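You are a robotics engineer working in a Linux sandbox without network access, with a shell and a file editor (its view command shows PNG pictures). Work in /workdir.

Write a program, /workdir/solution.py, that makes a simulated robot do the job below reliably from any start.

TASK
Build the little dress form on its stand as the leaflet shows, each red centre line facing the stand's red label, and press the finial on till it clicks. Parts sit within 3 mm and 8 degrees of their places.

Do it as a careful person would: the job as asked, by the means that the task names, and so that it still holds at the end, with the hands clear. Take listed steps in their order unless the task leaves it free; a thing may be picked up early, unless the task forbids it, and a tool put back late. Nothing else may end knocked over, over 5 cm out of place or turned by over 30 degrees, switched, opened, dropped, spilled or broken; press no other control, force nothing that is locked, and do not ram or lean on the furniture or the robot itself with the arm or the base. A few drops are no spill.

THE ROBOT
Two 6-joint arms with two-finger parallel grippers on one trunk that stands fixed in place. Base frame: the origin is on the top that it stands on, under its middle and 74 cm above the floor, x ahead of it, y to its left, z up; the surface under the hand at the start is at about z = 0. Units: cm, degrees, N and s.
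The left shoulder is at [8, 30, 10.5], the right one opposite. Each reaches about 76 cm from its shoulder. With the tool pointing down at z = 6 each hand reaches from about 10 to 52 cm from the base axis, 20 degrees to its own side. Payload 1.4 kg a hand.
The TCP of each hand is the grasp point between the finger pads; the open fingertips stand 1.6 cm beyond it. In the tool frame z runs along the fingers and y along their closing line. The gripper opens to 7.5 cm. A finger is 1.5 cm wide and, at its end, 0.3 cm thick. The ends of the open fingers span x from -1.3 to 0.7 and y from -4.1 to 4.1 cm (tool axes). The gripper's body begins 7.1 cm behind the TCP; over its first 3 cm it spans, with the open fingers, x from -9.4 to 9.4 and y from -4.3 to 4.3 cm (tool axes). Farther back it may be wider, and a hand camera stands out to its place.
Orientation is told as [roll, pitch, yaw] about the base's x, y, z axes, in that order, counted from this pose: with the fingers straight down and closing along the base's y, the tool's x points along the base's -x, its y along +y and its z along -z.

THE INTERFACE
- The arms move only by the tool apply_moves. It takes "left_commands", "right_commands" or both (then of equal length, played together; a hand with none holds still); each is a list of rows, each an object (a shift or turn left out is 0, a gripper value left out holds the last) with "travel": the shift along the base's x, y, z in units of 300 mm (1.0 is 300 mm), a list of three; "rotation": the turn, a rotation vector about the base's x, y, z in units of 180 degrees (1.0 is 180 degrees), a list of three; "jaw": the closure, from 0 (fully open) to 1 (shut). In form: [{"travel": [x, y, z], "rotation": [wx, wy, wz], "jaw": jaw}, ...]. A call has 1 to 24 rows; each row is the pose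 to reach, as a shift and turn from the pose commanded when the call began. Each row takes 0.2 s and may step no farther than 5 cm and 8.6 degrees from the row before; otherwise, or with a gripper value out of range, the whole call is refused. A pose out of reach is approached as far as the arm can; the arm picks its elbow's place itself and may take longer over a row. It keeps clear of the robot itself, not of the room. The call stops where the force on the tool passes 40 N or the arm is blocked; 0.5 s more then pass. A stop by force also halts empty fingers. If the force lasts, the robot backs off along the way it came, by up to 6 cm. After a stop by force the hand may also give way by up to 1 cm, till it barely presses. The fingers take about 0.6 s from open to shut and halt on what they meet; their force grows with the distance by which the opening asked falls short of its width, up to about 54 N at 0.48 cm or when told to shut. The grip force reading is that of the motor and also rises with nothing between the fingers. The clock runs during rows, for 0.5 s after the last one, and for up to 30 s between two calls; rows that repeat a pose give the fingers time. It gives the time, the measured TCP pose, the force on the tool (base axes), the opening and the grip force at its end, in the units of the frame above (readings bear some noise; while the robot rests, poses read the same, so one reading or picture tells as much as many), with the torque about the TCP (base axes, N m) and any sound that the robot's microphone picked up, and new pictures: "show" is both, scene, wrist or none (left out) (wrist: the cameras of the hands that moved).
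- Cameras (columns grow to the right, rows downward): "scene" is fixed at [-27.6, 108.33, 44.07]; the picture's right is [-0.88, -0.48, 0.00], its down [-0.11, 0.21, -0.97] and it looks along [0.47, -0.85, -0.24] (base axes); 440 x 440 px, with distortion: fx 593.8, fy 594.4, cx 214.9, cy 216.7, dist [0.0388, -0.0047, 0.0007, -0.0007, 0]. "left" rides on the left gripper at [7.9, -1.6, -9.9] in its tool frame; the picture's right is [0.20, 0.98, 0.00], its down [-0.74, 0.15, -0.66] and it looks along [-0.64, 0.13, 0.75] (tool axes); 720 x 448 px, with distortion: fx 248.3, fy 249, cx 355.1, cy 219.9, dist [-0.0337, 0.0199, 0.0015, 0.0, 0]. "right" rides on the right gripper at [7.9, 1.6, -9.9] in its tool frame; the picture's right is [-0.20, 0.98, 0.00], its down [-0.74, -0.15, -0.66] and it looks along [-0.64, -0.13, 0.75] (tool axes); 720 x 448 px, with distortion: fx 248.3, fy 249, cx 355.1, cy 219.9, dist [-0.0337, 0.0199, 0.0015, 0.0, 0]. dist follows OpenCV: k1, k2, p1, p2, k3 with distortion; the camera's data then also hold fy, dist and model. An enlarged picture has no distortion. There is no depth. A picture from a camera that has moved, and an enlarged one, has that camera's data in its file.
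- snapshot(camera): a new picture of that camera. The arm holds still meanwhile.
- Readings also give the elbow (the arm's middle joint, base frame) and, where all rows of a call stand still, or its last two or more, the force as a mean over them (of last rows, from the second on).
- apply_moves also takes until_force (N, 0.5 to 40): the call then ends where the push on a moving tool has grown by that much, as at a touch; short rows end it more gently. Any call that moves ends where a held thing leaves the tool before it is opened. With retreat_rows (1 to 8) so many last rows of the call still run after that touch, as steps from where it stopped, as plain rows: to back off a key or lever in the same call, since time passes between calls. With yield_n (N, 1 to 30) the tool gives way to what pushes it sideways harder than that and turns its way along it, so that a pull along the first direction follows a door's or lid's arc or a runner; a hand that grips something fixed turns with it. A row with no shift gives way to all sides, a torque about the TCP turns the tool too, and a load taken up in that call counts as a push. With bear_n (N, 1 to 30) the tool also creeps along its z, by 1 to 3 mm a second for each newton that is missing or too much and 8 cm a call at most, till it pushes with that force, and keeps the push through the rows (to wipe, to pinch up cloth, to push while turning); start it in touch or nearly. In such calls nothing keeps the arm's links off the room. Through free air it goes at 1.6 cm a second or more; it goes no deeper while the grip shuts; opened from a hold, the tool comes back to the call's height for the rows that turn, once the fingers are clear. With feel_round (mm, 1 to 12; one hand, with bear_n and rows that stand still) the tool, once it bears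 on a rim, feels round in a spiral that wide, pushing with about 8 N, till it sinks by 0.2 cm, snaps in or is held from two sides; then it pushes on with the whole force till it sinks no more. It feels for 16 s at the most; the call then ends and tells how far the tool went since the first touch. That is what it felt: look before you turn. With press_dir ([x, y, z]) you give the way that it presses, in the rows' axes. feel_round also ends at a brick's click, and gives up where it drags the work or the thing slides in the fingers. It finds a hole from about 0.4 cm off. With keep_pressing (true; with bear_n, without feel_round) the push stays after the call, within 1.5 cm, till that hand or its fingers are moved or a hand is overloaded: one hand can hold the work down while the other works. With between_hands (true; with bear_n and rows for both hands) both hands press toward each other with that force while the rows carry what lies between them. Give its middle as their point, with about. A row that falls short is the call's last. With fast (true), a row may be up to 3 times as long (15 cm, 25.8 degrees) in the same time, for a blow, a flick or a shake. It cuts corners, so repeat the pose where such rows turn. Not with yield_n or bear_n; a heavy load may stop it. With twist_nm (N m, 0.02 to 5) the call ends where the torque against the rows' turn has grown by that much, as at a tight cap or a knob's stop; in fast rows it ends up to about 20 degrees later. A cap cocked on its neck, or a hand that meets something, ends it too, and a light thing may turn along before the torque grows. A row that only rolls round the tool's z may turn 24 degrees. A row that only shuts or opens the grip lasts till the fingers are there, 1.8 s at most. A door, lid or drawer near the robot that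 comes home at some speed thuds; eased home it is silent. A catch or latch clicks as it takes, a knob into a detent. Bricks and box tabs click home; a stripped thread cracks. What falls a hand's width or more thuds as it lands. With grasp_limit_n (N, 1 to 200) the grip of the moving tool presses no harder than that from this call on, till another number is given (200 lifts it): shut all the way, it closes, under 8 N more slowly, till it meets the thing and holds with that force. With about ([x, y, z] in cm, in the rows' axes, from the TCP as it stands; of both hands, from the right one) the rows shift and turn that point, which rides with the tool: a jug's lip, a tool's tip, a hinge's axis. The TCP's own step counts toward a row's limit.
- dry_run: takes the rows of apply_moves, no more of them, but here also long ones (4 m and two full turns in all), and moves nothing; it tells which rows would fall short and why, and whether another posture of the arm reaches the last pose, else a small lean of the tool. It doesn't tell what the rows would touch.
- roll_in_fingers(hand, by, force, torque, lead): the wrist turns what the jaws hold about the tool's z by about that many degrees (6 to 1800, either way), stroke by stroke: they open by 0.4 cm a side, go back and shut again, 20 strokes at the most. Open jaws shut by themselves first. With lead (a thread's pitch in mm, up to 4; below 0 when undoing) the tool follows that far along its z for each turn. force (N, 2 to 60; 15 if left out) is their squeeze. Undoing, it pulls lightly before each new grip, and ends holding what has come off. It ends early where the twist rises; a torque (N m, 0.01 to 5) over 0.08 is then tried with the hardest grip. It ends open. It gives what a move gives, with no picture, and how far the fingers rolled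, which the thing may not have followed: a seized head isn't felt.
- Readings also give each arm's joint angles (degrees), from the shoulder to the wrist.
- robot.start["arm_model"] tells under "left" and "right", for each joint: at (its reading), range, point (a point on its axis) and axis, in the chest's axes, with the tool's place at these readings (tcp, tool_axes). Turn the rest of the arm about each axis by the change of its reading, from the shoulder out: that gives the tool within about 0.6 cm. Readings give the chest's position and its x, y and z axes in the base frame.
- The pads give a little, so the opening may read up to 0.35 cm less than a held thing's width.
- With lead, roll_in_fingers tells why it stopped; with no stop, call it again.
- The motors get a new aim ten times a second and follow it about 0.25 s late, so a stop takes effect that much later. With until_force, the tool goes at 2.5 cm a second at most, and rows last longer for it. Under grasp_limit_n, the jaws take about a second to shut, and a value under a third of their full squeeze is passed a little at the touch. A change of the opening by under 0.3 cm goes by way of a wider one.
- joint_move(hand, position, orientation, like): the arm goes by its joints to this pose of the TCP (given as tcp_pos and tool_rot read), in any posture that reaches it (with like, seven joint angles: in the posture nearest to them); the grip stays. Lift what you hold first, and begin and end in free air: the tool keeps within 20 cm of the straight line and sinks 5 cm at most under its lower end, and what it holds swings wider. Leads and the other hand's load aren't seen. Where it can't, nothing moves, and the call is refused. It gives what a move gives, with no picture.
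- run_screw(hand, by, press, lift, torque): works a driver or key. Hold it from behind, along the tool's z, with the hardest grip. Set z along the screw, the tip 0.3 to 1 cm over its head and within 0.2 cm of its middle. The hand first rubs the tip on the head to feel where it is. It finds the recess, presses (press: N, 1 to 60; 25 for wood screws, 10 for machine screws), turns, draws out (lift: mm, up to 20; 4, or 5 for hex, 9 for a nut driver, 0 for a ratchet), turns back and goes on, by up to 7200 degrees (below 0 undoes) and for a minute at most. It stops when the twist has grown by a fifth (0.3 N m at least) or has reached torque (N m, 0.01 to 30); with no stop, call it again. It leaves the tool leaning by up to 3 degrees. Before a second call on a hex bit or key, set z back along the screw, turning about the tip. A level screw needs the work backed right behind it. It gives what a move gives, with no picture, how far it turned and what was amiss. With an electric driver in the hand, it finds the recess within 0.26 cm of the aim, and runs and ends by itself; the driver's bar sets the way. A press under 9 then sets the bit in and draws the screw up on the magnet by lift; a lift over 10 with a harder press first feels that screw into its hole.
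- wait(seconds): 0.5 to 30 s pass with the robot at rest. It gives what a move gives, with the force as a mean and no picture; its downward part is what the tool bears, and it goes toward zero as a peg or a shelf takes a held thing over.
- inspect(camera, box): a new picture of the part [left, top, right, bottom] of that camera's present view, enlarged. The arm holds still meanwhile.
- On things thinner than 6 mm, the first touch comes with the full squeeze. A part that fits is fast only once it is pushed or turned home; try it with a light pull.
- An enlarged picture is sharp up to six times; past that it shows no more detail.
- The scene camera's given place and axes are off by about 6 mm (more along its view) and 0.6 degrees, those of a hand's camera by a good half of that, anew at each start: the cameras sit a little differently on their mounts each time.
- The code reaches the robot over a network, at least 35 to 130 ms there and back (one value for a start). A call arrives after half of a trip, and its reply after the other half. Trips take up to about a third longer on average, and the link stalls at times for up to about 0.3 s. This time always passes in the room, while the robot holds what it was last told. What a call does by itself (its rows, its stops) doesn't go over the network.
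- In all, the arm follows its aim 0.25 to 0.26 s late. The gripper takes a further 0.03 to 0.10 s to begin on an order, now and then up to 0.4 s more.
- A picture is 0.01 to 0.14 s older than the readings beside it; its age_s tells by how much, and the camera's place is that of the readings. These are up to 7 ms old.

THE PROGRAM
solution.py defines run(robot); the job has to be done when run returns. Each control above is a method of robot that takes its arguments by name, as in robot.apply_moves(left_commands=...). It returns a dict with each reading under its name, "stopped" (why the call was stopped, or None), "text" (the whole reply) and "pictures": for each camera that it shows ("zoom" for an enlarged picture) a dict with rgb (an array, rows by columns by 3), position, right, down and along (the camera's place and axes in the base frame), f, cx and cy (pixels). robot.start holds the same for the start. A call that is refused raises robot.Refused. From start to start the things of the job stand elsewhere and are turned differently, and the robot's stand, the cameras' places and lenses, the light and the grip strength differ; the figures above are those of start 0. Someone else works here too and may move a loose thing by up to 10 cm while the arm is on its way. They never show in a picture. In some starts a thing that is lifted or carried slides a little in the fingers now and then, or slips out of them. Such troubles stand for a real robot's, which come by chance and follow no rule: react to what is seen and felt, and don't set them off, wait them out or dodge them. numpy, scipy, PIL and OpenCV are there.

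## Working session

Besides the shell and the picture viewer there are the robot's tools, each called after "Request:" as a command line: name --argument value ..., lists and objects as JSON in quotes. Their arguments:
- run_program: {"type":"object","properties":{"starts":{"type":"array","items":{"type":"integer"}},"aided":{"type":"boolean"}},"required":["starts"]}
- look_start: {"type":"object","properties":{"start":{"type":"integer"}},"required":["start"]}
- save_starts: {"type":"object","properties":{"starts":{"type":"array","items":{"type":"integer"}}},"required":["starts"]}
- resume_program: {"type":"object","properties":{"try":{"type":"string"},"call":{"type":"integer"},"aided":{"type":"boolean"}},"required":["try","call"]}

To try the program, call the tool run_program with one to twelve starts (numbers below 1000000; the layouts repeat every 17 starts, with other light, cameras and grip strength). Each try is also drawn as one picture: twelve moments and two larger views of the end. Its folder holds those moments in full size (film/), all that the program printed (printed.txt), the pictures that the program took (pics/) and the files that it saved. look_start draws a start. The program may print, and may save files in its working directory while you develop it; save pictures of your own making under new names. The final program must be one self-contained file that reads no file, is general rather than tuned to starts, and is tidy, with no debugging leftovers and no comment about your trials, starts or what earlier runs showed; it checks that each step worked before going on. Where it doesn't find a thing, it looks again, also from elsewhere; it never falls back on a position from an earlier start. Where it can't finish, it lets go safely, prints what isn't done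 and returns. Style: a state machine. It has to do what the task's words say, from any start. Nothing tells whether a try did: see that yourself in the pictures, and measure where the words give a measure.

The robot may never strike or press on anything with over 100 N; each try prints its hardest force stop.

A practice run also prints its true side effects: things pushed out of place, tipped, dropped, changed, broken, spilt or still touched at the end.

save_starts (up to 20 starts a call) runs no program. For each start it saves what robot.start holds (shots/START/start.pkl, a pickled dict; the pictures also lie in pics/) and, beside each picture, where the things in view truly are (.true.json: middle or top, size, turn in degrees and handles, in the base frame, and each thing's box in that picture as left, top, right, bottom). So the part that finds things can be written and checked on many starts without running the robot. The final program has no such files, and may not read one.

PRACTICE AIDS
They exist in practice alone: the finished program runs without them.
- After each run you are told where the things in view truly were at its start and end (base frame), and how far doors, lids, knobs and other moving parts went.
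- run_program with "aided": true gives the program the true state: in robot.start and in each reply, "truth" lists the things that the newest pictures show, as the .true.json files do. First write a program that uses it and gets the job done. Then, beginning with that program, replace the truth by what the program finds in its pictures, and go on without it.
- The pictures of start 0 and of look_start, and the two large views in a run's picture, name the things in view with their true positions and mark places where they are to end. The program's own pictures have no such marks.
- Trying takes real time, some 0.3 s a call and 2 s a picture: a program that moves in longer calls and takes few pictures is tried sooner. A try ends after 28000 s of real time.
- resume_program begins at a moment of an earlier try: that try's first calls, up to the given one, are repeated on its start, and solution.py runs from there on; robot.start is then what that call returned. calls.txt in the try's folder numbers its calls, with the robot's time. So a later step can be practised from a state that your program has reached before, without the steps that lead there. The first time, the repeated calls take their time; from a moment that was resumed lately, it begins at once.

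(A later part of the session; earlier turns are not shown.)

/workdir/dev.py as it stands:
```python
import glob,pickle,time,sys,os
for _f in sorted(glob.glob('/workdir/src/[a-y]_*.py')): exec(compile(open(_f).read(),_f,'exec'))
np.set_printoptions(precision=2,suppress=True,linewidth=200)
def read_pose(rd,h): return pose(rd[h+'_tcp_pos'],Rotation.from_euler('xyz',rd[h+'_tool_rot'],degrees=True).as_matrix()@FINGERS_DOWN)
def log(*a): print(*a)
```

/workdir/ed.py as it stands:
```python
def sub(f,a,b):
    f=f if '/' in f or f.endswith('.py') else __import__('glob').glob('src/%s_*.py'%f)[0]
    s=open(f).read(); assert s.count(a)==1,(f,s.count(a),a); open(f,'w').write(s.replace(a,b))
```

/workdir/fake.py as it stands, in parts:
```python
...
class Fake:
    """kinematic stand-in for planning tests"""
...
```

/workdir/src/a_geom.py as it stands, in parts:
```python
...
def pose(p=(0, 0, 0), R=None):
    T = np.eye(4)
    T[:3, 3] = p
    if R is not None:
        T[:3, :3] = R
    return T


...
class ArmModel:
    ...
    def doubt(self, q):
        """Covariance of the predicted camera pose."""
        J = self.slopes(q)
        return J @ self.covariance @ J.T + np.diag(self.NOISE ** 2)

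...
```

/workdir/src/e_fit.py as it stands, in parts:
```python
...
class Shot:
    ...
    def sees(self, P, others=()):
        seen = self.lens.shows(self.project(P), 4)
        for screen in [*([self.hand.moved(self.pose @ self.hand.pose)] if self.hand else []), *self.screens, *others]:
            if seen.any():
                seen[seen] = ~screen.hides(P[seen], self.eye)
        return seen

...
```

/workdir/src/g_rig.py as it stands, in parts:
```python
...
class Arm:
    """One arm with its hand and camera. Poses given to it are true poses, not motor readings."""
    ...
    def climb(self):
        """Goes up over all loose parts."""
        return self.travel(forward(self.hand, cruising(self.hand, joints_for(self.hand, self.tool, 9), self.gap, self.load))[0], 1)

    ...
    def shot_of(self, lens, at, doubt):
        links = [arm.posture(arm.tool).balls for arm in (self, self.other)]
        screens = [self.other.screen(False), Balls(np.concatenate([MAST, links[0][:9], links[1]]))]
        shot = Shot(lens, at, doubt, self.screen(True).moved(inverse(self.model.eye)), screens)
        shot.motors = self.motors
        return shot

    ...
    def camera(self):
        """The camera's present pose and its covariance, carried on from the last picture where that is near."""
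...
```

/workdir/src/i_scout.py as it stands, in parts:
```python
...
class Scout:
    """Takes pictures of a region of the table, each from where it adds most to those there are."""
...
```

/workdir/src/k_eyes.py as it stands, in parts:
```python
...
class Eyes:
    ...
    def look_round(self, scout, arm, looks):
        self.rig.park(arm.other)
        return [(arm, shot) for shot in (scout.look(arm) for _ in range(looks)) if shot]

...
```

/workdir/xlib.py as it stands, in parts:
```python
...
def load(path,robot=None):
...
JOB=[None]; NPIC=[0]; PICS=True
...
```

```bash
cd /workdir && cat t25.py && cat ed.py mk.sh e7.py xlib.py res.sh brief.sh && ls runs | tail -12 && python3 lay.py
```

```text
# offline run of the state machine with ideal perception
exec(open('/workdir/fake.py').read())
exec(open('xlib.py').read()); PICS=False
VERBOSE=os.environ.get('V')
_log=log
def log(tag,*a):
    if tag=='STATE': JOB[0]=a[1]
    if VERBOSE: _log(tag,*a)
    elif tag=='TROUBLE': _log(tag,*a)
    elif tag.strip()=='plan': print('  ',a[0],a[1],fmt(a[2]),'%.1f'%time.process_time())
    elif 'viewpoint' in tag: print(tag,*a)
LYING={}
if os.path.exists('lying.pkl'): LYING=pickle.load(open('lying.pkl','rb'))
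def survey(self):
    room=self.room; T=self.rig.robot.truth
    room.board=pose([t['centre'][:2]+[0] for t in T if 'board' in t['name']][0]); th=[]
    for t in T:
        k=tkind(t)
        if k:
            at=truth_pose(k,t)
            if t['tilt']>45: at=LYING.get(N%17,resting(room,k,rz(t['yaw'])@attitudes(k)[0],np.array([t['centre']]))[0])
            th.append(Thing(k,SHAPES[k],at))
        if k=='pole': th.append(Thing('holder',SHAPES['holder'],truth_pose(k,t)))
    th.sort(key=lambda t:t.pose[1,3]); room.things=list(th)
    for name in KIT:
        c=[t for t in th if t.kind==kind_of(name)]
        if c: th.remove(c[0])
        else: c=[Thing(kind_of(name),SHAPES[kind_of(name)],np.eye(4))]; c[0].pose=pose(self.planner.free_spots(c[0],[room.board[:3,3]])[0]); room.things+=c; print('   invented',name)
        self.parts[name]=c[0]
    room.unseen=0
    for h,a in self.rig.arms.items():
        a.anchor=a.shot_of(Lens(self.rig.robot.start['pictures'][h]),a.model.camera(a.motors),spread(1,1)); a.follow([joints_for(h,x,9) for x in (a.tool,lifted(a.tool@pose(R=ry(-22)),6),lookout(h,0))])
    HOOK(self)
    return State.CHOOSE
HOOK=lambda job:None
Job.survey=survey
Arm.snapshot=lambda self:None
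Arm.zoom=lambda self,p:None
Eyes.check_round=lambda self,s:[]
Eyes.confirm=lambda self,t,a:np.eye(4)
Eyes.measure_load=lambda self,*a:np.eye(4)
def refit(self,part,shots,starts,*a): part.pose=starts[1][0]; return 1
Eyes.refit=refit
support=lambda *a:(1,100)
_open=Arm.open_to
Arm.open_to=lambda self,g:_open(self,g or JOB[0].leg.width)
def press(self): self.push(0,10); self.clicked=True; return State.RELEASE
Job.press=press
Job.seat=lambda self:(self.push(0,10),State.RELEASE)[1]
def play(n):
    global N; N=n
    print('--- layout',n); t0=time.process_time(); robot=Fake(n); job=Job(robot); job.run(); print('   legs',job.legs,'clock %.0f calls %d cpu %.0f'%(robot.clock,robot.n,time.process_time()-t0)); return job
if __name__=='__main__':
    for n in map(int,sys.argv[1:]): play(n)
def sub(f,a,b):
    f=f if '/' in f or f.endswith('.py') else __import__('glob').glob('src/%s_*.py'%f)[0]
    s=open(f).read(); assert s.count(a)==1,(f,s.count(a),a); open(f,'w').write(s.replace(a,b))
#!/bin/bash
cat src/[a-y]_*.py xlib.py $1 > solution.py
_identify=Eyes.identify
def identify(self,finder):
    r=self.rig.robot; save('finder_%04d.pkl'%r.n,(self,[m.shot for m in finder.maps],finder.cells),r); _identify(self,finder)
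Eyes.identify=identify
def run(robot):
    robot=Counter(robot); pickle.dump(robot.start,open('start.pkl','wb'))
    try: Job(robot).run()
    finally: pickle.dump(CALLS,open('calls.pkl','wb'))

import pickle,time,io,os
np.set_printoptions(precision=2,suppress=True,linewidth=200)
NAMES=dict(hip='hip',waist='waist',bust='bust',neck='neck s',arm='arm',plate='plate',finial='finial',pole='pole',stand='small form',cage='cage')
def tkind(t):
    for k,n in NAMES.items():
        if n in t['name']: return k
def truth_pose(kind,t):
    off=dict(arm=[.33,0,0],hip=[0,-.13,0],bust=[0,.22,0]).get(kind,[0,0,0])
    return pose(np.r_[t['centre'][:2],max(t['foot_top_z'][0],.6) if t['foot_top_z'][0]>.3 else 0]+rz(t['yaw'])@off,rz(t['yaw']))
_gs=gripper_shape
def gripper_shape(*a):
    s=_gs(*a); s.key=a; return s
def show(T): return '%s yaw %.1f lean %.1f'%(T[:3,3],yaw_of(T),lean_of(T))
KNOWN={'stopped','text','clock','chest position','chest axes','pictures','arm_model','truth'}|{h+'_'+k for h in HANDS for k in ('tcp_pos','tool_rot','force','wrist_torque','finger_gap','grasp_force','joint angles','elbow')}
CALLS=[]; T0=time.time()
class Counter:
    def __init__(self,robot,n=0): self.r=robot; self.n=n; self.start=robot.start; self.Refused=robot.Refused; self.last={}
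    def __getattr__(self,name):
        f=getattr(self.r,name)
        def g(**k):
            self.n+=1; t=time.time(); rep=f(**k); self.last=rep; CALLS.append((self.n,name,k,{x:v for x,v in rep.items() if x not in ('pictures','text','arm_model')},time.time()-t))
            extra=[x for x in rep if x not in KNOWN and not any(w in x for w in ('mean force','joints allow','taken','cx and cy'))]
            if extra: print('   [%d] extra'%self.n,{x:rep[x] for x in extra})
            if rep.get('stopped'): print('   [%d] stopped:'%self.n,rep['stopped'])
            return rep
        return g
def unpack_lens(png,f,centre,dist,cast=0.0):
    return Lens(dict(rgb=cv2.imdecode(png,1),f=f[0],fy=f[1],cx=centre[0],cy=centre[1],dist=dist),cast)
def save(path,obj,robot=None):
    G={id(v):k for k,v in globals().items() if isinstance(v,type) and getattr(v,'__module__',None)==Thing.__module__}
    G.update({id(ROUND):'ROUND',id(SQUARE):'SQUARE'})
    S={id(v):k for k,v in SHAPES.items()}; J={id(v):k for k,v in STEPS.items()}
    class Pk(pickle.Pickler):
        def persistent_id(self,o):
            if robot is not None and o is robot: return ('robot',)
            if id(o) in G: return ('g',G[id(o)])
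            if id(o) in S: return ('s',S[id(o)])
            if id(o) in J: return ('j',J[id(o)])
            if isinstance(o,Shape) and hasattr(o,'key'): return ('k',o.key)
            if isinstance(o,Lens):
                if not hasattr(o,'png'): o.png=cv2.imencode('.png',o.rgb)[1]
                return ('l',(o.png,o.f,o.centre,o.distortion,o.cast))
    with open(path,'wb') as f: Pk(f).dump(obj)
def load(path,robot=None):
    lenses={}
    class Un(pickle.Unpickler):
        def persistent_load(self,p):
            if p[0]=='l':
                if id(p[1][0]) not in lenses: lenses[id(p[1][0])]=unpack_lens(*p[1])
                return lenses[id(p[1][0])]
            return robot if p[0]=='robot' else globals()[p[1]] if p[0]=='g' else SHAPES[p[1]] if p[0]=='s' else STEPS.get(p[1]) if p[0]=='j' else gripper_shape(*p[1])
    return Un(open(path,'rb')).load()
JOB=[None]; NPIC=[0]; PICS=True
def true_of(thing):
    rd=JOB[0].rig.readings if JOB[0] else {}
    c=[t for t in rd.get('truth') or [] if tkind(t)==thing.kind]; b=TRUEBOARD
    if not c or not b: return ''
    T=pose(b[0])@inverse(JOB[0].room.board)@thing.pose; P=carry(T,thing.shape.skin); m=(P.max(0)+P.min(0))/2 if is_lying(T) else carry(T,thing.shape.middle)
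    t=min(c,key=lambda t:np.linalg.norm(t['centre']-m))
    return ' TRUE d%s yaw %.0f tilt %.0f'%(m-t['centre'],t['yaw'],t['tilt'])+' (own yaw %.0f)'%yaw_of(T)
TRUEBOARD=[]
def overlay(shot,things,others=()):
    im=np.ascontiguousarray(shot.lens.rgb[...,::-1])
    for tr in trace_all(things,[shot],others,0.1):
        for u,s in zip(shot.project(tr.P),tr.support()):
            cv2.circle(im,(int(u[0]*16),int(u[1]*16)),14,(0,255,0) if s>.4 else (255,0,255),-1,cv2.LINE_AA,4)
    return im
def fmt(x):
    if isinstance(x,Thing): return x.kind+' '+show(x.pose)+true_of(x)
    if isinstance(x,Leg): return '%s grip yaw %.0f tilt %.0f w %.1f %s %s'%(x.arm.hand,yaw_of(x.grip@pose(R=FINGERS_DOWN)),180-lean_of(x.grip),x.width,'FINAL' if x.final else 'stage',show(x.goal))
    return str(x)
def log(tag,*a):
    job=JOB[0]
    if tag=='STATE':
        job=JOB[0]=a[1]; r=job.rig.robot
        if not TRUEBOARD: TRUEBOARD.extend([t['centre'][:2]+[0] for t in r.start.get('truth') or [] if 'board' in t['name']][:1])
        print('==',a[0].name,job.name,'call',r.n,'clock',job.rig.readings.get('clock'),'real %.0f cpu %.0f'%(time.time()-T0,time.process_time()),flush=True)
        if PICS and a[0].name in ('CHOOSE','SEARCH','RECOVER','AUDIT'): save('state_%04d_%s.pkl'%(r.n,a[0].name),job,r)
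    elif tag=='TROUBLE':
        print(tag,repr(a[0]))
        if not isinstance(a[0],Trouble): import traceback; print(traceback.format_exc())
    elif tag.strip()=='refit':
        kind,s,trial,shots,others=a; NPIC[0]+=1; n=job.rig.robot.n if job else 0
        print(tag,s,'#%d'%n,fmt(trial[0]))
        if PICS:
            cv2.imwrite('fit_%04d_%s.jpg'%(n,kind),np.hstack([overlay(z,trial,others) for z in shots[:3]]),[cv2.IMWRITE_JPEG_QUALITY,80])
    else: print(tag,*map(fmt,a))
#!/bin/bash
# res.sh state.pkl : solution.py that goes on from a saved state
cat > /tmp/e_res.py <<F
def run(robot):
    path='/workdir/$1'; n,state=os.path.basename(path)[6:-4].split('_',1)
    robot=Counter(robot,int(n)); job=load(path,robot); job.rig.readings.update(robot.start)
    $2
    try: job.run(State[state])
    finally: pickle.dump(CALLS,open('calls.pkl','wb'))
F
./mk.sh /tmp/e_res.py
#!/bin/bash
grep -E "found|plan |TROUBLE|stopped|extra|check |SEARCH|no viewpoint|Not done|built|Traceback|Error|== (RECOVER|WITHDRAW)" $1/printed.txt | cut -c1-${2:-175}
016_start22
017_start20
018_start7
019_start20
020_start22
021_start22
022_start27
022_start29
025_start34
025_start35
025_start42
025_start43
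--- 0 [-27.6  108.33  44.07] [39.8, 29.63, 12.43] [39.61, -29.64, 12.46]
   blue project board   [35.6, -2.0, 1.4] [68.0, 38.0, 2.8] -90.0 0 [0.0, 2.8] 
   bust section         [34.6, 23.6, 4.8] [10.2, 5.8, 8.4] -16.0 0 [0.6, 9.0] 
   dress form leaflet   [65.4, -2.0, 13.3] [42.0, 19.3, 26.5] -90.0 0 [0.0, 26.5] 
   form arm             [33.8, 37.1, 3.6] [3.0, 2.7, 7.2] 0.0 0 [0.0, 7.2] 
   form arm             [52.2, -21.3, 4.2] [3.0, 2.7, 7.2] -79.0 0 [0.6, 7.8] 
   hip section          [46.6, -8.8, 4.0] [9.0, 5.7, 6.8] -180.0 0 [0.6, 7.4] 
   neck plate           [19.7, -15.8, 1.0] [3.0, 3.0, 0.8] 92.0 0 [0.6, 1.4] 
   neck section         [37.6, -31.8, 2.5] [3.3, 2.8, 3.9] -88.0 0 [0.6, 4.5] 
   skirt cage           [30.0, 9.1, 2.1] [8.8, 5.6, 3.1] -16.0 0 [0.5, 3.6] 
   small form stand     [31.6, -2.0, 2.6] [11.6, 9.3, 4.0] -90.0 0 [0.6, 4.6] 
   square form pole     [45.6, 11.0, 5.4] [1.8, 1.8, 9.6] -90.0 0 [0.6, 10.2] 
   waist section        [8.8, -10.3, 2.2] [7.3, 4.8, 4.4] -83.0 0 [0.0, 4.4] 
   wooden finial        [49.0, -34.2, 2.1] [2.3, 2.3, 3.0] -135.0 0 [0.6, 3.6] 
--- 1 [-45.53 106.4   45.49] [39.93, 29.6, 11.41] [39.61, -29.7, 12.13]
   blue project board   [35.6, 18.0, 1.4] [68.0, 38.0, 2.8] -90.0 0 [0.0, 2.8] 
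   bust section         [45.3, 19.0, 4.8] [10.2, 5.8, 8.4] -166.0 0 [0.6, 9.0] 
   dress form leaflet   [65.6, 16.4, 13.3] [42.0, 19.3, 26.5] -90.0 0 [0.0, 26.5] 
   form arm             [19.3, 50.0, 4.2] [3.0, 2.7, 7.2] 136.0 0 [0.6, 7.8] 
   form arm             [24.2, -20.8, 3.6] [3.0, 2.7, 7.2] 100.0 0 [0.0, 7.2] 
   hip section          [42.3, -16.5, 4.0] [9.0, 5.7, 6.8] -103.0 8 [-0.1, 8.0] 
   neck plate           [17.2, -5.4, 1.0] [3.0, 3.0, 0.8] 39.0 0 [0.6, 1.4] 
   neck section         [32.2, 31.7, 2.5] [3.3, 2.8, 3.9] 29.0 0 [0.6, 4.5] 
   skirt cage           [19.0, 35.7, 2.1] [8.8, 5.6, 3.1] -25.0 0 [0.5, 3.6] 
   small form stand     [31.6, 18.0, 2.6] [11.6, 9.3, 4.0] -90.0 0 [0.6, 4.6] 
   square form pole     [45.6, 31.0, 5.4] [1.8, 1.8, 9.6] -90.0 0 [0.6, 10.2] 
   waist section        [38.1, 43.4, 2.8] [7.3, 4.8, 4.4] -58.0 0 [0.6, 5.0] 
   wooden finial        [28.7, -12.4, 2.1] [2.3, 2.3, 3.0] -167.0 0 [0.6, 3.6] 
--- 2 [  7.61 -80.1   34.01] [25.0, 48.74, 11.15] [39.85, -29.62, 11.82]
   blue project board   [35.6, 8.0, 1.4] [68.0, 38.0, 2.8] -90.0 0 [0.0, 2.8] 
   bust section         [19.9, 35.7, 4.8] [10.2, 5.8, 8.4] 70.0 0 [0.6, 9.0] 
   form arm             [47.2, 2.0, 4.2] [3.0, 2.7, 7.2] -167.0 0 [0.6, 7.8] 
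   form arm             [52.0, 30.0, 4.2] [3.0, 2.7, 7.2] -52.0 0 [0.6, 7.8] 
   hip section          [47.1, -24.3, 4.0] [9.0, 5.7, 6.8] 159.0 0 [0.6, 7.4] 
   neck plate           [32.3, -24.0, 1.0] [3.0, 3.0, 0.8] -48.0 0 [0.6, 1.4] 
   neck section         [24.1, -18.8, 2.5] [3.3, 2.8, 3.9] -120.0 0 [0.6, 4.5] 
   skirt cage           [48.2, 13.8, 2.1] [8.8, 5.6, 3.1] -98.0 0 [0.5, 3.6] 
   small form stand     [31.6, 8.0, 2.6] [11.6, 9.3, 4.0] -90.0 0 [0.6, 4.6] 
   square form pole     [45.6, 21.0, 5.4] [1.8, 1.8, 9.6] -90.0 0 [0.6, 10.2] 
   waist section        [44.9, 39.6, 2.8] [7.3, 4.8, 4.4] -89.0 0 [0.6, 5.0] 
   wooden finial        [40.7, 9.8, 2.1] [2.3, 2.3, 3.0] -11.0 0 [0.6, 3.6] 
--- 3 [ -62.87 -118.3    76.06] [39.87, 29.62, 11.11] [39.86, -29.62, 11.91]
   blue project board   [35.6, 8.0, 1.4] [68.0, 38.0, 2.8] -90.0 0 [0.0, 2.8] 
   bust section         [40.6, 35.7, 4.8] [10.2, 5.8, 8.4] -89.0 0 [0.6, 9.0] 
   dress form leaflet   [65.4, 8.0, 13.3] [42.0, 19.3, 26.5] -90.0 0 [0.0, 26.5] 
   form arm             [27.0, -29.8, 3.6] [3.0, 2.7, 7.2] 24.0 0 [0.0, 7.2] 
   form arm             [35.4, 17.4, 4.2] [3.0, 2.7, 7.2] -65.0 0 [0.6, 7.8] 
   hip section          [49.1, -18.9, 4.0] [9.0, 5.7, 6.8] 121.0 0 [0.6, 7.4] 
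   neck plate           [41.1, -2.2, 1.0] [3.0, 3.0, 0.8] -103.0 0 [0.6, 1.4] 
   neck section         [48.8, 11.7, 2.5] [3.3, 2.8, 3.9] 19.0 0 [0.6, 4.5] 
   skirt cage           [18.7, 39.1, 2.1] [8.8, 5.6, 3.1] 54.0 0 [0.5, 3.6] 
   small form stand     [31.6, 8.0, 2.6] [11.6, 9.3, 4.0] -90.0 0 [0.6, 4.6] 
   square form pole     [45.6, 21.0, 5.4] [1.8, 1.8, 9.6] -90.0 0 [0.6, 10.2] 
   waist section        [32.0, 26.5, 2.8] [7.3, 4.8, 4.4] -129.0 0 [0.6, 5.0] 
   wooden finial        [39.0, -8.3, 2.1] [2.3, 2.3, 3.0] 45.0 0 [0.6, 3.6] 
--- 4 [ -0.32  28.5  133.13] [39.88, 29.62, 10.88] [39.92, -29.6, 11.66]
   blue project board   [35.6, 8.0, 1.4] [68.0, 38.0, 2.8] -90.0 0 [0.0, 2.8] 
   bust section         [49.7, 34.2, 4.8] [10.2, 5.8, 8.4] 84.0 0 [0.6, 9.0] 
   dress form leaflet   [65.4, 8.0, 13.3] [42.0, 19.3, 26.5] -90.0 0 [0.0, 26.5] 
   form arm             [30.6, 46.2, 3.6] [3.0, 2.7, 7.2] -136.0 0 [0.0, 7.2] 
   form arm             [51.1, 1.6, 4.2] [3.0, 2.7, 7.2] -147.0 0 [0.6, 7.8] 
   hip section          [35.8, -23.4, 4.0] [9.0, 5.7, 6.8] 70.0 0 [0.6, 7.4] 
   neck plate           [21.4, -15.7, 1.0] [3.0, 3.0, 0.8] -117.0 0 [0.6, 1.4] 
   neck section         [11.5, -12.3, 1.9] [3.3, 2.8, 3.9] -9.0 0 [0.0, 3.9] 
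   skirt cage           [20.9, 2.4, 2.1] [8.8, 5.6, 3.1] 91.0 0 [0.5, 3.6] 
   small form stand     [31.6, 8.0, 2.6] [11.6, 9.3, 4.0] -90.0 0 [0.6, 4.6] 
   square form pole     [45.6, 21.0, 5.4] [1.8, 1.8, 9.6] -90.0 0 [0.6, 10.2] 
   waist section        [15.9, 15.1, 2.7] [7.3, 4.8, 4.4] 109.0 12 [-0.2, 5.6] 
   wooden finial        [47.5, -5.4, 2.1] [2.3, 2.3, 3.0] 36.0 0 [0.6, 3.6] 
--- 5 [  3.75   4.36 103.79] [39.71, 29.65, 11.23] [39.84, -29.61, 11.89]
   blue project board   [35.6, -12.0, 1.4] [68.0, 38.0, 2.8] -90.0 0 [0.0, 2.8] 
   bust section         [46.6, -7.7, 4.8] [10.2, 5.8, 8.4] -139.0 0 [0.6, 9.0] 
   dress form leaflet   [65.8, -11.4, 13.3] [42.0, 19.3, 26.5] -89.0 0 [0.0, 26.5] 
   form arm             [11.6, -17.2, 1.4] [3.0, 2.7, 7.2] 87.0 91 [-0.4, 3.2] 
   form arm             [27.6, 24.8, 3.6] [3.0, 2.7, 7.2] 32.0 0 [0.0, 7.2] 
   hip section          [23.4, -27.8, 4.0] [9.0, 5.7, 6.8] -59.0 0 [0.6, 7.4] 
   neck plate           [23.6, -0.7, 1.0] [3.0, 3.0, 0.8] -32.0 0 [0.6, 1.4] 
   neck section         [31.2, -0.7, 2.5] [3.3, 2.8, 3.9] -102.0 0 [0.6, 4.5] 
   skirt cage           [42.3, 20.9, 2.1] [8.8, 5.6, 3.1] 90.0 0 [0.5, 3.6] 
   small form stand     [31.6, -12.0, 2.6] [11.6, 9.3, 4.0] -90.0 0 [0.6, 4.6] 
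   square form pole     [45.6, 1.0, 5.4] [1.8, 1.8, 9.6] -90.0 0 [0.6, 10.2] 
   waist section        [20.8, 11.0, 2.8] [7.3, 4.8, 4.4] -121.0 0 [0.6, 5.0] 
   wooden finial        [24.1, -10.1, 2.1] [2.3, 2.3, 3.0] -177.0 0 [0.6, 3.6] 
--- 6 [ -78.23 -107.56   41.65] [39.77, 29.63, 11.16] [39.88, -29.62, 11.85]
   blue project board   [35.6, 8.0, 1.4] [68.0, 38.0, 2.8] -90.0 0 [0.0, 2.8] 
   bust section         [48.3, 32.0, 4.8] [10.2, 5.8, 8.4] -27.0 0 [0.6, 9.0] 
   dress form leaflet   [65.4, 8.0, 13.3] [42.0, 19.3, 26.5] -90.0 0 [0.0, 26.5] 
   form arm             [39.0, 13.5, 4.2] [3.0, 2.7, 7.2] 87.0 0 [0.6, 7.8] 
   form arm             [42.0, 45.4, 3.6] [3.0, 2.7, 7.2] -176.0 0 [0.0, 7.2] 
   hip section          [30.3, -21.3, 4.0] [9.0, 5.7, 6.8] -88.0 0 [0.6, 7.4] 
   neck plate           [49.6, -6.2, 1.0] [3.0, 3.0, 0.8] 99.0 0 [0.6, 1.4] 
   neck section         [30.3, 18.0, 2.5] [3.3, 2.8, 3.9] -70.0 0 [0.6, 4.5] 
   skirt cage           [19.0, 5.2, 2.1] [8.8, 5.6, 3.1] 89.0 0 [0.5, 3.6] 
   small form stand     [31.6, 8.0, 2.6] [11.6, 9.3, 4.0] -90.0 0 [0.6, 4.6] 
   square form pole     [45.6, 21.0, 5.4] [1.8, 1.8, 9.6] -90.0 0 [0.6, 10.2] 
   teal project board   [36.7, 8.0, -19.1] [68.0, 42.0, 0.6] -90.0 0 [-19.4, -18.8] 
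   waist section        [33.9, 30.6, 2.8] [7.3, 4.8, 4.4] -122.0 0 [0.6, 5.0] 
   wooden finial        [22.5, -22.9, 2.1] [2.3, 2.3, 3.0] 162.0 0 [0.6, 3.6] 
--- 7 [ -69.35 -109.12   69.91] [39.94, 29.64, 12.14] [39.77, -29.61, 11.47]
   blue project board   [35.6, 3.0, 1.4] [68.0, 38.0, 2.8] -90.0 0 [0.0, 2.8] 
   bust section         [35.4, 19.1, 4.8] [10.2, 5.8, 8.4] -165.0 0 [0.6, 9.0] 
   dress form leaflet   [65.4, 3.0, 13.3] [42.0, 19.3, 26.5] -90.0 0 [0.0, 26.5] 
   form arm             [22.0, 24.7, 4.2] [3.0, 2.7, 7.2] -25.0 0 [0.6, 7.8] 
   hip section          [41.2, -19.6, 4.0] [9.0, 5.7, 6.8] -93.0 0 [0.6, 7.4] 
   neck plate           [20.3, -6.1, 1.0] [3.0, 3.0, 0.8] 83.0 0 [0.6, 1.4] 
   neck section         [39.3, 9.1, 2.5] [3.3, 2.8, 3.9] -96.0 0 [0.6, 4.5] 
   skirt cage           [23.5, 39.4, 1.8] [8.8, 5.6, 3.1] -162.0 7 [-0.2, 3.8] 
   small form stand     [31.6, 3.0, 2.6] [11.6, 9.3, 4.0] -90.0 0 [0.6, 4.6] 
   square form pole     [45.6, 16.0, 5.4] [1.8, 1.8, 9.6] -90.0 0 [0.6, 10.2] 
   waist section        [6.8, 16.1, 2.2] [7.3, 4.8, 4.4] -145.0 0 [0.0, 4.4] 
   wooden finial        [22.1, 5.8, 2.1] [2.3, 2.3, 3.0] -173.0 0 [0.6, 3.6] 
--- 8 [  6.66 -21.4  105.11] [39.89, 29.65, 11.95] [39.94, -29.65, 11.02]
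   blue project board   [35.6, 3.0, 1.4] [68.0, 38.0, 2.8] -90.0 0 [0.0, 2.8] 
   bust section         [27.6, 21.1, 4.8] [10.2, 5.8, 8.4] -137.0 0 [0.6, 9.0] 
   dress form leaflet   [65.4, 3.0, 13.3] [42.0, 19.3, 26.5] -90.0 0 [0.0, 26.5] 
   form arm             [35.0, 36.2, 4.2] [3.0, 2.7, 7.2] 37.0 0 [0.6, 7.8] 
   form arm             [51.8, -17.9, 4.2] [3.0, 2.7, 7.2] -68.0 0 [0.6, 7.8] 
   hip section          [47.3, -31.9, 3.9] [9.0, 5.7, 6.8] -67.0 7 [-0.1, 8.0] 
   neck plate           [27.4, -15.7, 1.0] [3.0, 3.0, 0.8] 103.0 0 [0.6, 1.4] 
   neck section         [40.9, 8.1, 2.5] [3.3, 2.8, 3.9] -23.0 0 [0.6, 4.5] 
   skirt cage           [13.9, -2.1, 1.8] [8.8, 5.6, 3.1] 121.0 6 [-0.3, 3.8] 
   small form stand     [31.6, 3.0, 2.6] [11.6, 9.3, 4.0] -90.0 0 [0.6, 4.6] 
   square form pole     [45.6, 16.0, 5.4] [1.8, 1.8, 9.6] -90.0 0 [0.6, 10.2] 
   waist section        [1.9, 16.7, 2.2] [7.3, 4.8, 4.4] 14.0 0 [0.0, 4.4] 
   wooden finial        [51.4, -9.9, 2.1] [2.3, 2.3, 3.0] 96.0 0 [0.6, 3.6] 
--- 9 [-0.71 -9.6  98.64] [39.73, 29.57, 11.21] [39.83, -29.61, 11.93]
   blue project board   [35.6, -2.0, 1.4] [68.0, 38.0, 2.8] -90.0 0 [0.0, 2.8] 
   bust section         [47.3, 30.9, 4.8] [10.2, 5.8, 8.4] -161.0 0 [0.6, 9.0] 
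   dress form leaflet   [65.5, 1.1, 13.3] [42.0, 19.3, 26.5] -90.0 0 [0.0, 26.5] 
   form arm             [39.8, -15.4, 4.2] [3.0, 2.7, 7.2] -154.0 0 [0.6, 7.8] 
   form arm             [42.7, 1.5, 4.2] [3.0, 2.7, 7.2] -40.0 0 [0.6, 7.8] 
   hip section          [47.5, -28.4, 4.0] [9.0, 5.7, 6.8] 127.0 0 [0.6, 7.4] 
   neck plate           [17.1, -16.7, 1.0] [3.0, 3.0, 0.8] -162.0 0 [0.6, 1.4] 
   neck section         [35.7, -23.2, 2.5] [3.3, 2.8, 3.9] -115.0 0 [0.6, 4.5] 
   skirt cage           [17.5, 29.2, 2.1] [8.8, 5.6, 3.1] 166.0 0 [0.5, 3.6] 
   small form stand     [31.6, -2.0, 2.6] [11.6, 9.3, 4.0] -90.0 0 [0.6, 4.6] 
   square form pole     [45.6, 11.0, 5.4] [1.8, 1.8, 9.6] -90.0 0 [0.6, 10.2] 
   waist section        [20.2, -0.3, 2.8] [7.3, 4.8, 4.4] -35.0 0 [0.6, 5.0] 
   wooden finial        [30.9, 6.9, 2.1] [2.3, 2.3, 3.0] -55.0 0 [0.6, 3.6] 
--- 10 [-41.28 102.49  46.22] [39.55, 29.73, 11.7] [39.82, -29.65, 11.92]
   blue project board   [35.6, -2.0, 1.4] [68.0, 38.0, 2.8] -90.0 0 [0.0, 2.8] 
   bust section         [50.2, 31.1, 4.8] [10.2, 5.8, 8.4] -131.0 0 [0.6, 9.0] 
   dress form leaflet   [65.4, -2.0, 13.3] [42.0, 19.3, 26.5] -90.0 0 [0.0, 26.5] 
   form arm             [22.3, -23.9, 4.2] [3.0, 2.7, 7.2] 112.0 0 [0.6, 7.8] 
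   form arm             [33.8, 36.9, 1.3] [3.0, 2.7, 7.2] 177.0 89 [-0.5, 3.2] 
   hip section          [20.9, -1.7, 4.0] [9.0, 5.7, 6.8] -172.0 0 [0.6, 7.4] 
   neck plate           [40.4, -9.7, 1.0] [3.0, 3.0, 0.8] -152.0 0 [0.6, 1.4] 
   neck section         [41.0, 12.6, 2.5] [3.3, 2.8, 3.9] -26.0 0 [0.6, 4.5] 
   skirt cage           [25.1, -14.2, 2.1] [8.8, 5.6, 3.1] -45.0 0 [0.5, 3.6] 
   small form stand     [31.6, -2.0, 2.6] [11.6, 9.3, 4.0] -90.0 0 [0.6, 4.6] 
   square form pole     [45.6, 11.0, 5.4] [1.8, 1.8, 9.6] -90.0 0 [0.6, 10.2] 
   waist section        [37.9, 33.0, 2.7] [7.3, 4.8, 4.4] -76.0 8 [-0.1, 5.4] 
   wooden finial        [42.2, -1.2, 2.1] [2.3, 2.3, 3.0] -160.0 0 [0.6, 3.6] 
--- 11 [ 6.71 -8.22 95.42] [39.85, 29.59, 11.24] [39.86, -29.65, 11.91]
   blue project board   [35.6, 8.0, 1.4] [68.0, 38.0, 2.8] -90.0 0 [0.0, 2.8] 
   bust section         [46.5, 12.5, 4.8] [10.2, 5.8, 8.4] -77.0 0 [0.6, 9.0] 
   dress form leaflet   [65.9, 9.2, 13.3] [42.0, 19.3, 26.5] -89.0 0 [0.0, 26.5] 
   form arm             [17.8, 6.2, 4.2] [3.0, 2.7, 7.2] 32.0 0 [0.6, 7.8] 
   form arm             [49.1, 1.0, 4.2] [3.0, 2.7, 7.2] 103.0 0 [0.6, 7.8] 
   hip section          [47.7, -12.4, 4.0] [9.0, 5.7, 6.8] 121.0 0 [0.6, 7.4] 
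   neck plate           [35.4, -12.2, 1.0] [3.0, 3.0, 0.8] -13.0 0 [0.6, 1.4] 
   neck section         [15.6, -1.7, 2.3] [3.3, 2.8, 3.9] -124.0 18 [-0.2, 4.8] 
   skirt cage           [38.9, 33.4, 2.1] [8.8, 5.6, 3.1] 25.0 0 [0.5, 3.6] 
   small form stand     [31.6, 8.0, 2.6] [11.6, 9.3, 4.0] -90.0 0 [0.6, 4.6] 
   square form pole     [45.6, 21.0, 5.4] [1.8, 1.8, 9.6] -90.0 0 [0.6, 10.2] 
   waist section        [33.4, 24.4, 2.8] [7.3, 4.8, 4.4] -11.0 0 [0.6, 5.0] 
   wooden finial        [38.5, 17.3, 2.1] [2.3, 2.3, 3.0] 35.0 0 [0.6, 3.6] 
--- 12 [-14.18 -93.76  44.28] [39.58, 29.71, 13.1] [39.92, -29.67, 11.42]
   blue project board   [35.6, -12.0, 1.4] [68.0, 38.0, 2.8] -90.0 0 [0.0, 2.8] 
   bust section         [47.5, 15.2, 4.8] [10.2, 5.8, 8.4] -85.0 0 [0.6, 9.0] 
   dress form leaflet   [65.4, -12.0, 13.3] [42.0, 19.3, 26.5] -90.0 0 [0.0, 26.5] 
   form arm             [7.1, -13.6, 3.6] [3.0, 2.7, 7.2] 81.0 0 [0.0, 7.2] 
   form arm             [16.8, 12.3, 4.2] [3.0, 2.7, 7.2] -91.0 0 [0.6, 7.8] 
   hip section          [32.5, -48.1, 3.8] [9.0, 5.7, 6.8] 8.0 7 [-0.1, 7.6] 
   neck plate           [46.9, -42.4, 1.0] [3.0, 3.0, 0.8] 65.0 0 [0.6, 1.4] 
   neck section         [43.1, -13.2, 2.5] [3.3, 2.8, 3.9] 157.0 0 [0.6, 4.5] 
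   skirt cage           [14.2, 20.2, 1.8] [8.8, 5.6, 3.1] 150.0 6 [-0.2, 3.9] 
   small form stand     [31.6, -12.0, 2.6] [11.6, 9.3, 4.0] -90.0 0 [0.6, 4.6] 
   square form pole     [45.6, 1.0, 5.4] [1.8, 1.8, 9.6] -90.0 0 [0.6, 10.2] 
   waist section        [29.7, 22.8, 2.7] [7.3, 4.8, 4.4] -85.0 8 [0.0, 5.4] 
   wooden finial        [7.8, -4.5, 1.5] [2.3, 2.3, 3.0] -55.0 0 [0.0, 3.0] 
--- 13 [ 6.25  2.26 99.1 ] [39.75, 29.66, 11.25] [39.9, -29.66, 11.92]
   blue project board   [35.6, -2.0, 1.4] [68.0, 38.0, 2.8] -90.0 0 [0.0, 2.8] 
   bust section         [50.8, 27.5, 4.8] [10.2, 5.8, 8.4] -144.0 0 [0.6, 9.0] 
   dress form leaflet   [65.4, -2.0, 13.3] [42.0, 19.3, 26.5] -90.0 0 [0.0, 26.5] 
   form arm             [25.2, 8.9, 4.2] [3.0, 2.7, 7.2] -39.0 0 [0.6, 7.8] 
   form arm             [39.2, -2.9, 4.2] [3.0, 2.7, 7.2] 171.0 0 [0.6, 7.8] 
   hip section          [38.0, -37.0, 3.9] [9.0, 5.7, 6.8] -11.0 10 [-0.1, 7.9] 
   neck plate           [21.6, 0.5, 1.0] [3.0, 3.0, 0.8] 0.0 0 [0.6, 1.4] 
   neck section         [27.4, -11.8, 2.5] [3.3, 2.8, 3.9] 147.0 0 [0.6, 4.5] 
   skirt cage           [36.9, 26.6, 2.1] [8.8, 5.6, 3.1] -112.0 0 [0.5, 3.6] 
   small form stand     [31.6, -2.0, 2.6] [11.6, 9.3, 4.0] -90.0 0 [0.6, 4.6] 
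   square form pole     [45.6, 11.0, 5.4] [1.8, 1.8, 9.6] -90.0 0 [0.6, 10.2] 
   waist section        [14.9, 16.2, 2.6] [7.3, 4.8, 4.4] -179.0 7 [0.0, 5.2] 
   wooden finial        [26.1, -24.0, 2.1] [2.3, 2.3, 3.0] -86.0 0 [0.6, 3.6] 
--- 14 [ -76.3  -110.29   62.92] [39.77, 29.6, 11.19] [39.87, -29.64, 11.88]
   blue project board   [35.6, 3.0, 1.4] [68.0, 38.0, 2.8] -90.0 0 [0.0, 2.8] 
   bust section         [45.1, 36.3, 4.8] [10.2, 5.8, 8.4] -94.0 0 [0.6, 9.0] 
   dress form leaflet   [65.4, 3.0, 13.3] [42.0, 19.3, 26.5] -90.0 0 [0.0, 26.5] 
   form arm             [18.8, -4.6, 4.2] [3.0, 2.7, 7.2] -129.0 0 [0.6, 7.8] 
   form arm             [54.0, 27.2, 4.2] [3.0, 2.7, 7.2] -7.0 0 [0.6, 7.8] 
   hip section          [38.2, -20.6, 4.0] [9.0, 5.7, 6.8] -123.0 0 [0.6, 7.4] 
   neck plate           [41.7, 5.9, 1.0] [3.0, 3.0, 0.8] 59.0 0 [0.6, 1.4] 
   neck section         [25.1, -7.8, 2.5] [3.3, 2.8, 3.9] -41.0 0 [0.6, 4.5] 
   skirt cage           [20.0, 8.0, 2.1] [8.8, 5.6, 3.1] 5.0 0 [0.5, 3.6] 
   small form stand     [31.6, 3.0, 2.6] [11.6, 9.3, 4.0] -90.0 0 [0.6, 4.6] 
   square form pole     [45.6, 16.0, 5.4] [1.8, 1.8, 9.6] -90.0 0 [0.6, 10.2] 
   waist section        [38.6, 13.6, 2.8] [7.3, 4.8, 4.4] 4.0 0 [0.6, 5.0] 
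--- 15 [-75.22 111.64  71.37] [39.8, 29.63, 11.24] [39.84, -29.66, 11.91]
   blue project board   [35.6, -2.0, 1.4] [68.0, 38.0, 2.8] -90.0 0 [0.0, 2.8] 
   bust section         [36.2, 10.0, 4.8] [10.2, 5.8, 8.4] -23.0 0 [0.6, 9.0] 
   dress form leaflet   [65.4, -2.0, 13.3] [42.0, 19.3, 26.5] -90.0 0 [0.0, 26.5] 
   form arm             [10.7, -13.9, 3.6] [3.0, 2.7, 7.2] 68.0 0 [0.0, 7.2] 
   form arm             [19.5, 0.5, 4.2] [3.0, 2.7, 7.2] -30.0 0 [0.6, 7.8] 
   hip section          [45.1, -1.9, 4.0] [9.0, 5.7, 6.8] -87.0 0 [0.6, 7.4] 
   neck plate           [37.2, -13.6, 1.0] [3.0, 3.0, 0.8] -46.0 0 [0.6, 1.4] 
   neck section         [36.6, -21.2, 2.5] [3.3, 2.8, 3.9] 15.0 0 [0.6, 4.5] 
   skirt cage           [19.2, 10.0, 2.1] [8.8, 5.6, 3.1] -38.0 0 [0.5, 3.6] 
   small form stand     [31.6, -2.0, 2.6] [11.6, 9.3, 4.0] -90.0 0 [0.6, 4.6] 
   square form pole     [45.6, 11.0, 5.4] [1.8, 1.8, 9.6] -90.0 0 [0.6, 10.2] 
   waist section        [47.2, 29.3, 2.8] [7.3, 4.8, 4.4] -167.0 0 [0.6, 5.0] 
   wooden finial        [49.3, 9.2, 2.1] [2.3, 2.3, 3.0] 91.0 0 [0.6, 3.6] 
--- 16 [ -72.73 -116.76   55.14] [39.68, 29.62, 11.21] [39.88, -29.69, 11.88]
   blue project board   [35.6, 8.0, 1.4] [68.0, 38.0, 2.8] -90.0 0 [0.0, 2.8] 
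   bust section         [43.0, 29.9, 4.8] [10.2, 5.8, 8.4] -161.0 0 [0.6, 9.0] 
   dress form leaflet   [65.4, 8.0, 13.3] [42.0, 19.3, 26.5] -90.0 0 [0.0, 26.5] 
   form arm             [22.3, -23.8, 4.2] [3.0, 2.7, 7.2] -35.0 0 [0.6, 7.8] 
   form arm             [37.1, 21.5, 4.2] [3.0, 2.7, 7.2] -71.0 0 [0.6, 7.8] 
   neck plate           [42.2, -2.4, 1.0] [3.0, 3.0, 0.8] 88.0 0 [0.6, 1.4] 
   neck section         [35.2, -17.8, 2.5] [3.3, 2.8, 3.9] 137.0 0 [0.6, 4.5] 
   skirt cage           [13.7, 12.9, 1.8] [8.8, 5.6, 3.1] 11.0 5 [-0.2, 3.8] 
   small form stand     [31.6, 8.0, 2.6] [11.6, 9.3, 4.0] -90.0 0 [0.6, 4.6] 
   square form pole     [45.6, 21.0, 5.4] [1.8, 1.8, 9.6] -90.0 0 [0.6, 10.2] 
   waist section        [37.6, 38.2, 2.8] [7.3, 4.8, 4.4] -3.0 0 [0.6, 5.0] 
   wooden finial        [17.9, -8.4, 2.1] [2.3, 2.3, 3.0] -30.0 0 [0.6, 3.6] 
```

```bash
cd /workdir && cp -r src src_bak6 && cat fake.py && ls runs/025_start42 | head -50 && ./brief.sh runs/025_start42 | tail -30
```

```text
exec(open('/workdir/dev.py').read())
import json
class Fake:
    """kinematic stand-in for planning tests"""
    def __init__(self,n):
        st=pickle.load(open('/workdir/shots/%d/start.pkl'%n,'rb')); self.start=st; self.rd={k:v for k,v in st.items()}
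        T={}
        for c in ['scene','left','right']:
            for t in json.load(open(f'/workdir/shots/{n}/pics/000_{c}.true.json'))['things']: T[(t['name'],tuple(t['centre']))]=t
        self.truth=list(T.values()); self.clock=0; self.n=0
    def apply_moves(self,**k):
        self.n+=1
        for h in HANDS:
            rows=k.get(h+'_commands')
            if not rows: continue
            T0=read_pose(self.rd,h); prev=np.zeros(6); assert len(rows)<=24
            for r in rows:
                d=np.r_[np.array(r.get('rotation',[0,0,0]))*np.pi,np.array(r.get('travel',[0,0,0]))*30]
                dd=apart(nudged(T0,d),nudged(T0,prev)); assert dd[0]<=5 and dd[1]<=8.6,dd; prev=d
                q=joints_for(h,nudged(T0,d),9)
                if joint_room(q)<0: print('   !! joint limit',q)
                if 'jaw' in r: self.rd[h+'_finger_gap']=7.5*(1-r['jaw'])
            T=nudged(T0,prev); self.rd[h+'_tcp_pos']=T[:3,3].tolist(); self.rd[h+'_tool_rot']=Rotation.from_matrix(T[:3,:3]@FINGERS_DOWN).as_euler('xyz',degrees=True).tolist()
            self.clock+=.2*len(rows)+.5
        return dict(self.rd,stopped=None)
    def wait(self,seconds): self.n+=1; return dict(self.rd,stopped=None)
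    def snapshot(self,camera): self.n+=1; return dict(self.rd,stopped=None)
    class Refused(Exception): pass
calls.pkl
calls.txt
film
film.png
finder_0040.pkl
finder_0226.pkl
finder_0238.pkl
finder_0261.pkl
finder_0283.pkl
finder_0298.pkl
finder_0310.pkl
finder_0333.pkl
finder_0354.pkl
finder_0369.pkl
finder_0381.pkl
finder_0404.pkl
finder_0426.pkl
fit_0047_neck.jpg
fit_0061_neck.jpg
fit_0068_neck.jpg
fit_0073_pole.jpg
fit_0091_pole.jpg
fit_0097_pole.jpg
fit_0102_pole.jpg
fit_0108_pole.jpg
fit_0114_pole.jpg
fit_0120_cage.jpg
fit_0137_cage.jpg
fit_0144_cage.jpg
fit_0149_cage.jpg
fit_0155_cage.jpg
fit_0161_cage.jpg
fit_0167_hip.jpg
fit_0186_hip.jpg
fit_0192_hip.jpg
fit_0197_hip.jpg
fit_0203_hip.jpg
fit_0209_hip.jpg
pics
printed.txt
solution.py
start.pkl
state_0040_CHOOSE.pkl
state_0068_CHOOSE.pkl
state_0114_CHOOSE.pkl
state_0161_CHOOSE.pkl
state_0209_CHOOSE.pkl
state_0215_SEARCH.pkl
state_0283_RECOVER.pkl
state_0284_CHOOSE.pkl
   found holder holder [45.33 15.96  0.62] yaw 90.5 lean 0.7
   found hip hip [ 46.78 -31.55   0.5 ] yaw -68.3 lean 7.5 TRUE d[-0.03  0.03 -0.02] yaw -67 tilt 7 (own yaw -68)
   found bust bust [27.66 20.74  0.63] yaw -137.0 lean 0.5 TRUE d[0.02 0.01 0.04] yaw -137 tilt 0 (own yaw -137)
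   found waist waist [ 1.69 16.69 -0.03] yaw 14.2 lean 0.8 TRUE d[ 0.09 -0.03 -0.04] yaw 14 tilt 0 (own yaw 14)
   found cage cage [13.74 -2.14  0.35] yaw 121.5 lean 6.2 TRUE d[-0.02  0.02  0.04] yaw 121 tilt 6 (own yaw 122)
   found pole pole [45.34 15.95  0.59] yaw 90.6 lean 0.3 TRUE d[ 0.01  0.01 -0.01] yaw -90 tilt 0 (own yaw 91)
   found first arm arm [35.05 36.4   0.63] yaw 38.0 lean 0.4 TRUE d[0.05 0.04 0.02] yaw 37 tilt 0 (own yaw 38)
   found neck neck [40.62  8.04  0.59] yaw -25.0 lean 0.1 TRUE d[ 0.02 -0.    0.02] yaw -23 tilt 0 (own yaw -25)
   found finial finial [51.11 -9.9   0.63] yaw 0.2 lean 0.2 TRUE d[0.01 0.06 0.04] yaw 96 tilt 0 (own yaw 0)
   found plate plate [ 27.12 -15.76   0.59] yaw -7.4 lean 0.2 TRUE d[ 0.02 -0.   -0.01] yaw 103 tilt 0 (own yaw -7)
   found second arm arm [ 51.66 -18.36   0.72] yaw 104.8 lean 1.1 TRUE d[ 0.27 -0.65  0.13] yaw -68 tilt 0 (own yaw 105)
   plan neck -inf left grip yaw -45 tilt 20 w 2.7 stage [46.32 32.93  0.6 ] yaw -40.0 lean 0.0
   plan pole 4 left grip yaw -90 tilt 15 w 0.9 FINAL [31.31  2.97  2.06] yaw 90.6 lean 0.1
   check pole [ 0.02 -0.04  1.64] pole [31.28  3.01  2.  ] yaw -88.3 lean 0.1 TRUE d[-0.01  0.06  0.  ] yaw -89 tilt 0 (own yaw -88)
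   plan cage 4 left grip yaw 180 tilt 15 w 5.4 FINAL [31.29  3.    6.6 ] yaw 91.7 lean 0.1
   check cage [0.02 0.06 0.64] cage [31.29  2.89  6.65] yaw -88.6 lean 0.4 TRUE d[-0.02 -0.05  0.05] yaw 92 tilt 0 (own yaw -89)
   plan hip 4 right grip yaw 90 tilt 35 w 2.4 FINAL [31.29  2.9   9.57] yaw -88.9 lean 0.2
   check hip [0.1  0.05 0.5 ] hip [31.4   2.9   9.57] yaw -89.0 lean 0.1 TRUE d[ 0.06 -0.04 -0.03] yaw -89 tilt 0 (own yaw -89)
   plan waist 4 left grip yaw -90 tilt 10 w 2.4 stage [26.32 32.95  0.6 ] yaw 40.0 lean 0.0
== SEARCH waist call 215 clock 336.7 real 606 cpu 64
TROUBLE Trouble('waist not found')
== RECOVER waist call 283 clock 491.6 real 804 cpu 98
== SEARCH waist call 284 clock 506.0 real 813 cpu 98
TROUBLE Trouble('waist not found')
== RECOVER waist call 354 clock 673.6 real 1050 cpu 131
== SEARCH waist call 355 clock 686.8 real 1061 cpu 131
TROUBLE Trouble('waist not found')
== RECOVER waist call 426 clock 852.3 real 1323 cpu 170
== WITHDRAW waist call 427 clock 867.8 real 1340 cpu 171
Not done: waist, bust, first arm, second arm, neck, plate, finial not in place (waist not found).
```

```bash
cd /workdir && cat dev.py && PYTHONPATH=. python3 - <<'E'
from ed import sub
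sub('f',"(cells[:, 0] > -2)","(cells[:, 0] > -10)")
sub('i',"itertools.product((10, 18, 26, 34, 42),","itertools.product(range(2, 43, 8),")
E
cat > t43.py <<'E'
# where the scout would look after the waist went missing, and whether those views show the place it went to
exec(open('/workdir/fake.py').read())
exec(open('xlib.py').read()); PICS=False
robot=Fake(8); job=load('runs/025_start42/state_0215_SEARCH.pkl',robot); robot.rd.update(job.rig.readings); JOB[0]=job
def snap(self,picture=None):
    s=self.shot_of(self.anchor.lens,self.model.camera(self.motors),self.model.doubt(self.motors)); return s
Arm.snapshot=snap
centre=job.eyes.last_seen['waist'].middle; print(centre)
for a in job.rig.arms.values(): a.climb()
job.room.unseen=10.5
sc=Scout(job.planner,centre,15)
for a in job.rig.arms.values():
    t=time.process_time()
    for arm,s in job.eyes.look_round(sc,a,3):
        P=np.array([-4.1,19.3,2])+np.random.uniform(-2,2,(50,3))
        print(arm.hand,s.eye,s.pose[:3,2],'sees',s.sees(P).mean(),'dist %.0f'%np.linalg.norm(s.eye-P.mean(0)))
    print('cpu',time.process_time()-t)
    n=sc.seen.sum(1); print('cover',np.percentile(n,[0,10,25,50]), (( sc.seen>0.15).sum(1)>=2).mean())
E
python3 t43.py
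```

```text
import glob,pickle,time,sys,os
for _f in sorted(glob.glob('/workdir/src/[a-y]_*.py')): exec(compile(open(_f).read(),_f,'exec'))
np.set_printoptions(precision=2,suppress=True,linewidth=200)
def read_pose(rd,h): return pose(rd[h+'_tcp_pos'],Rotation.from_euler('xyz',rd[h+'_tool_rot'],degrees=True).as_matrix()@FINGERS_DOWN)
def log(*a): print(*a)
[ 1.69 16.63  2.16]
left [15.68 19.11 26.26] [-0.46 -0.56 -0.69] sees 1.0 dist 31
left [-5.99 16.36 26.26] [ 0.63 -0.35 -0.69] sees 0.02 dist 24
left [17.77  8.74 26.26] [-0.62 -0.37 -0.69] sees 1.0 dist 34
cpu 0.618575965
cover [0.   1.   1.63 2.85] 0.7111111111111111
right [ 3.21 -4.31 23.76] [ 0.55  0.68 -0.49] sees 1.0 dist 33
right [ 6.83 -4.05 26.27] [ 0.25  0.67 -0.69] sees 1.0 dist 36
right [ -5.61 -16.13  26.27] [ 0.63  0.35 -0.69] sees 1.0 dist 43
cpu 0.9292978989999998
cover [1.04 2.33 2.99 4.04] 0.9888888888888889
```

```bash
cd /workdir && python3 - <<'E'
import cv2,numpy as np
ims=[cv2.resize(cv2.imread(f'shots/{n}/pics/000_scene.png'),(330,330)) for n in range(17)]+[np.zeros((330,330,3),'u1')]
cv2.imwrite('v/a.jpg',np.vstack([np.hstack(ims[i*6:i*6+6]) for i in range(3)]))
E
```

```text
(no output)
```

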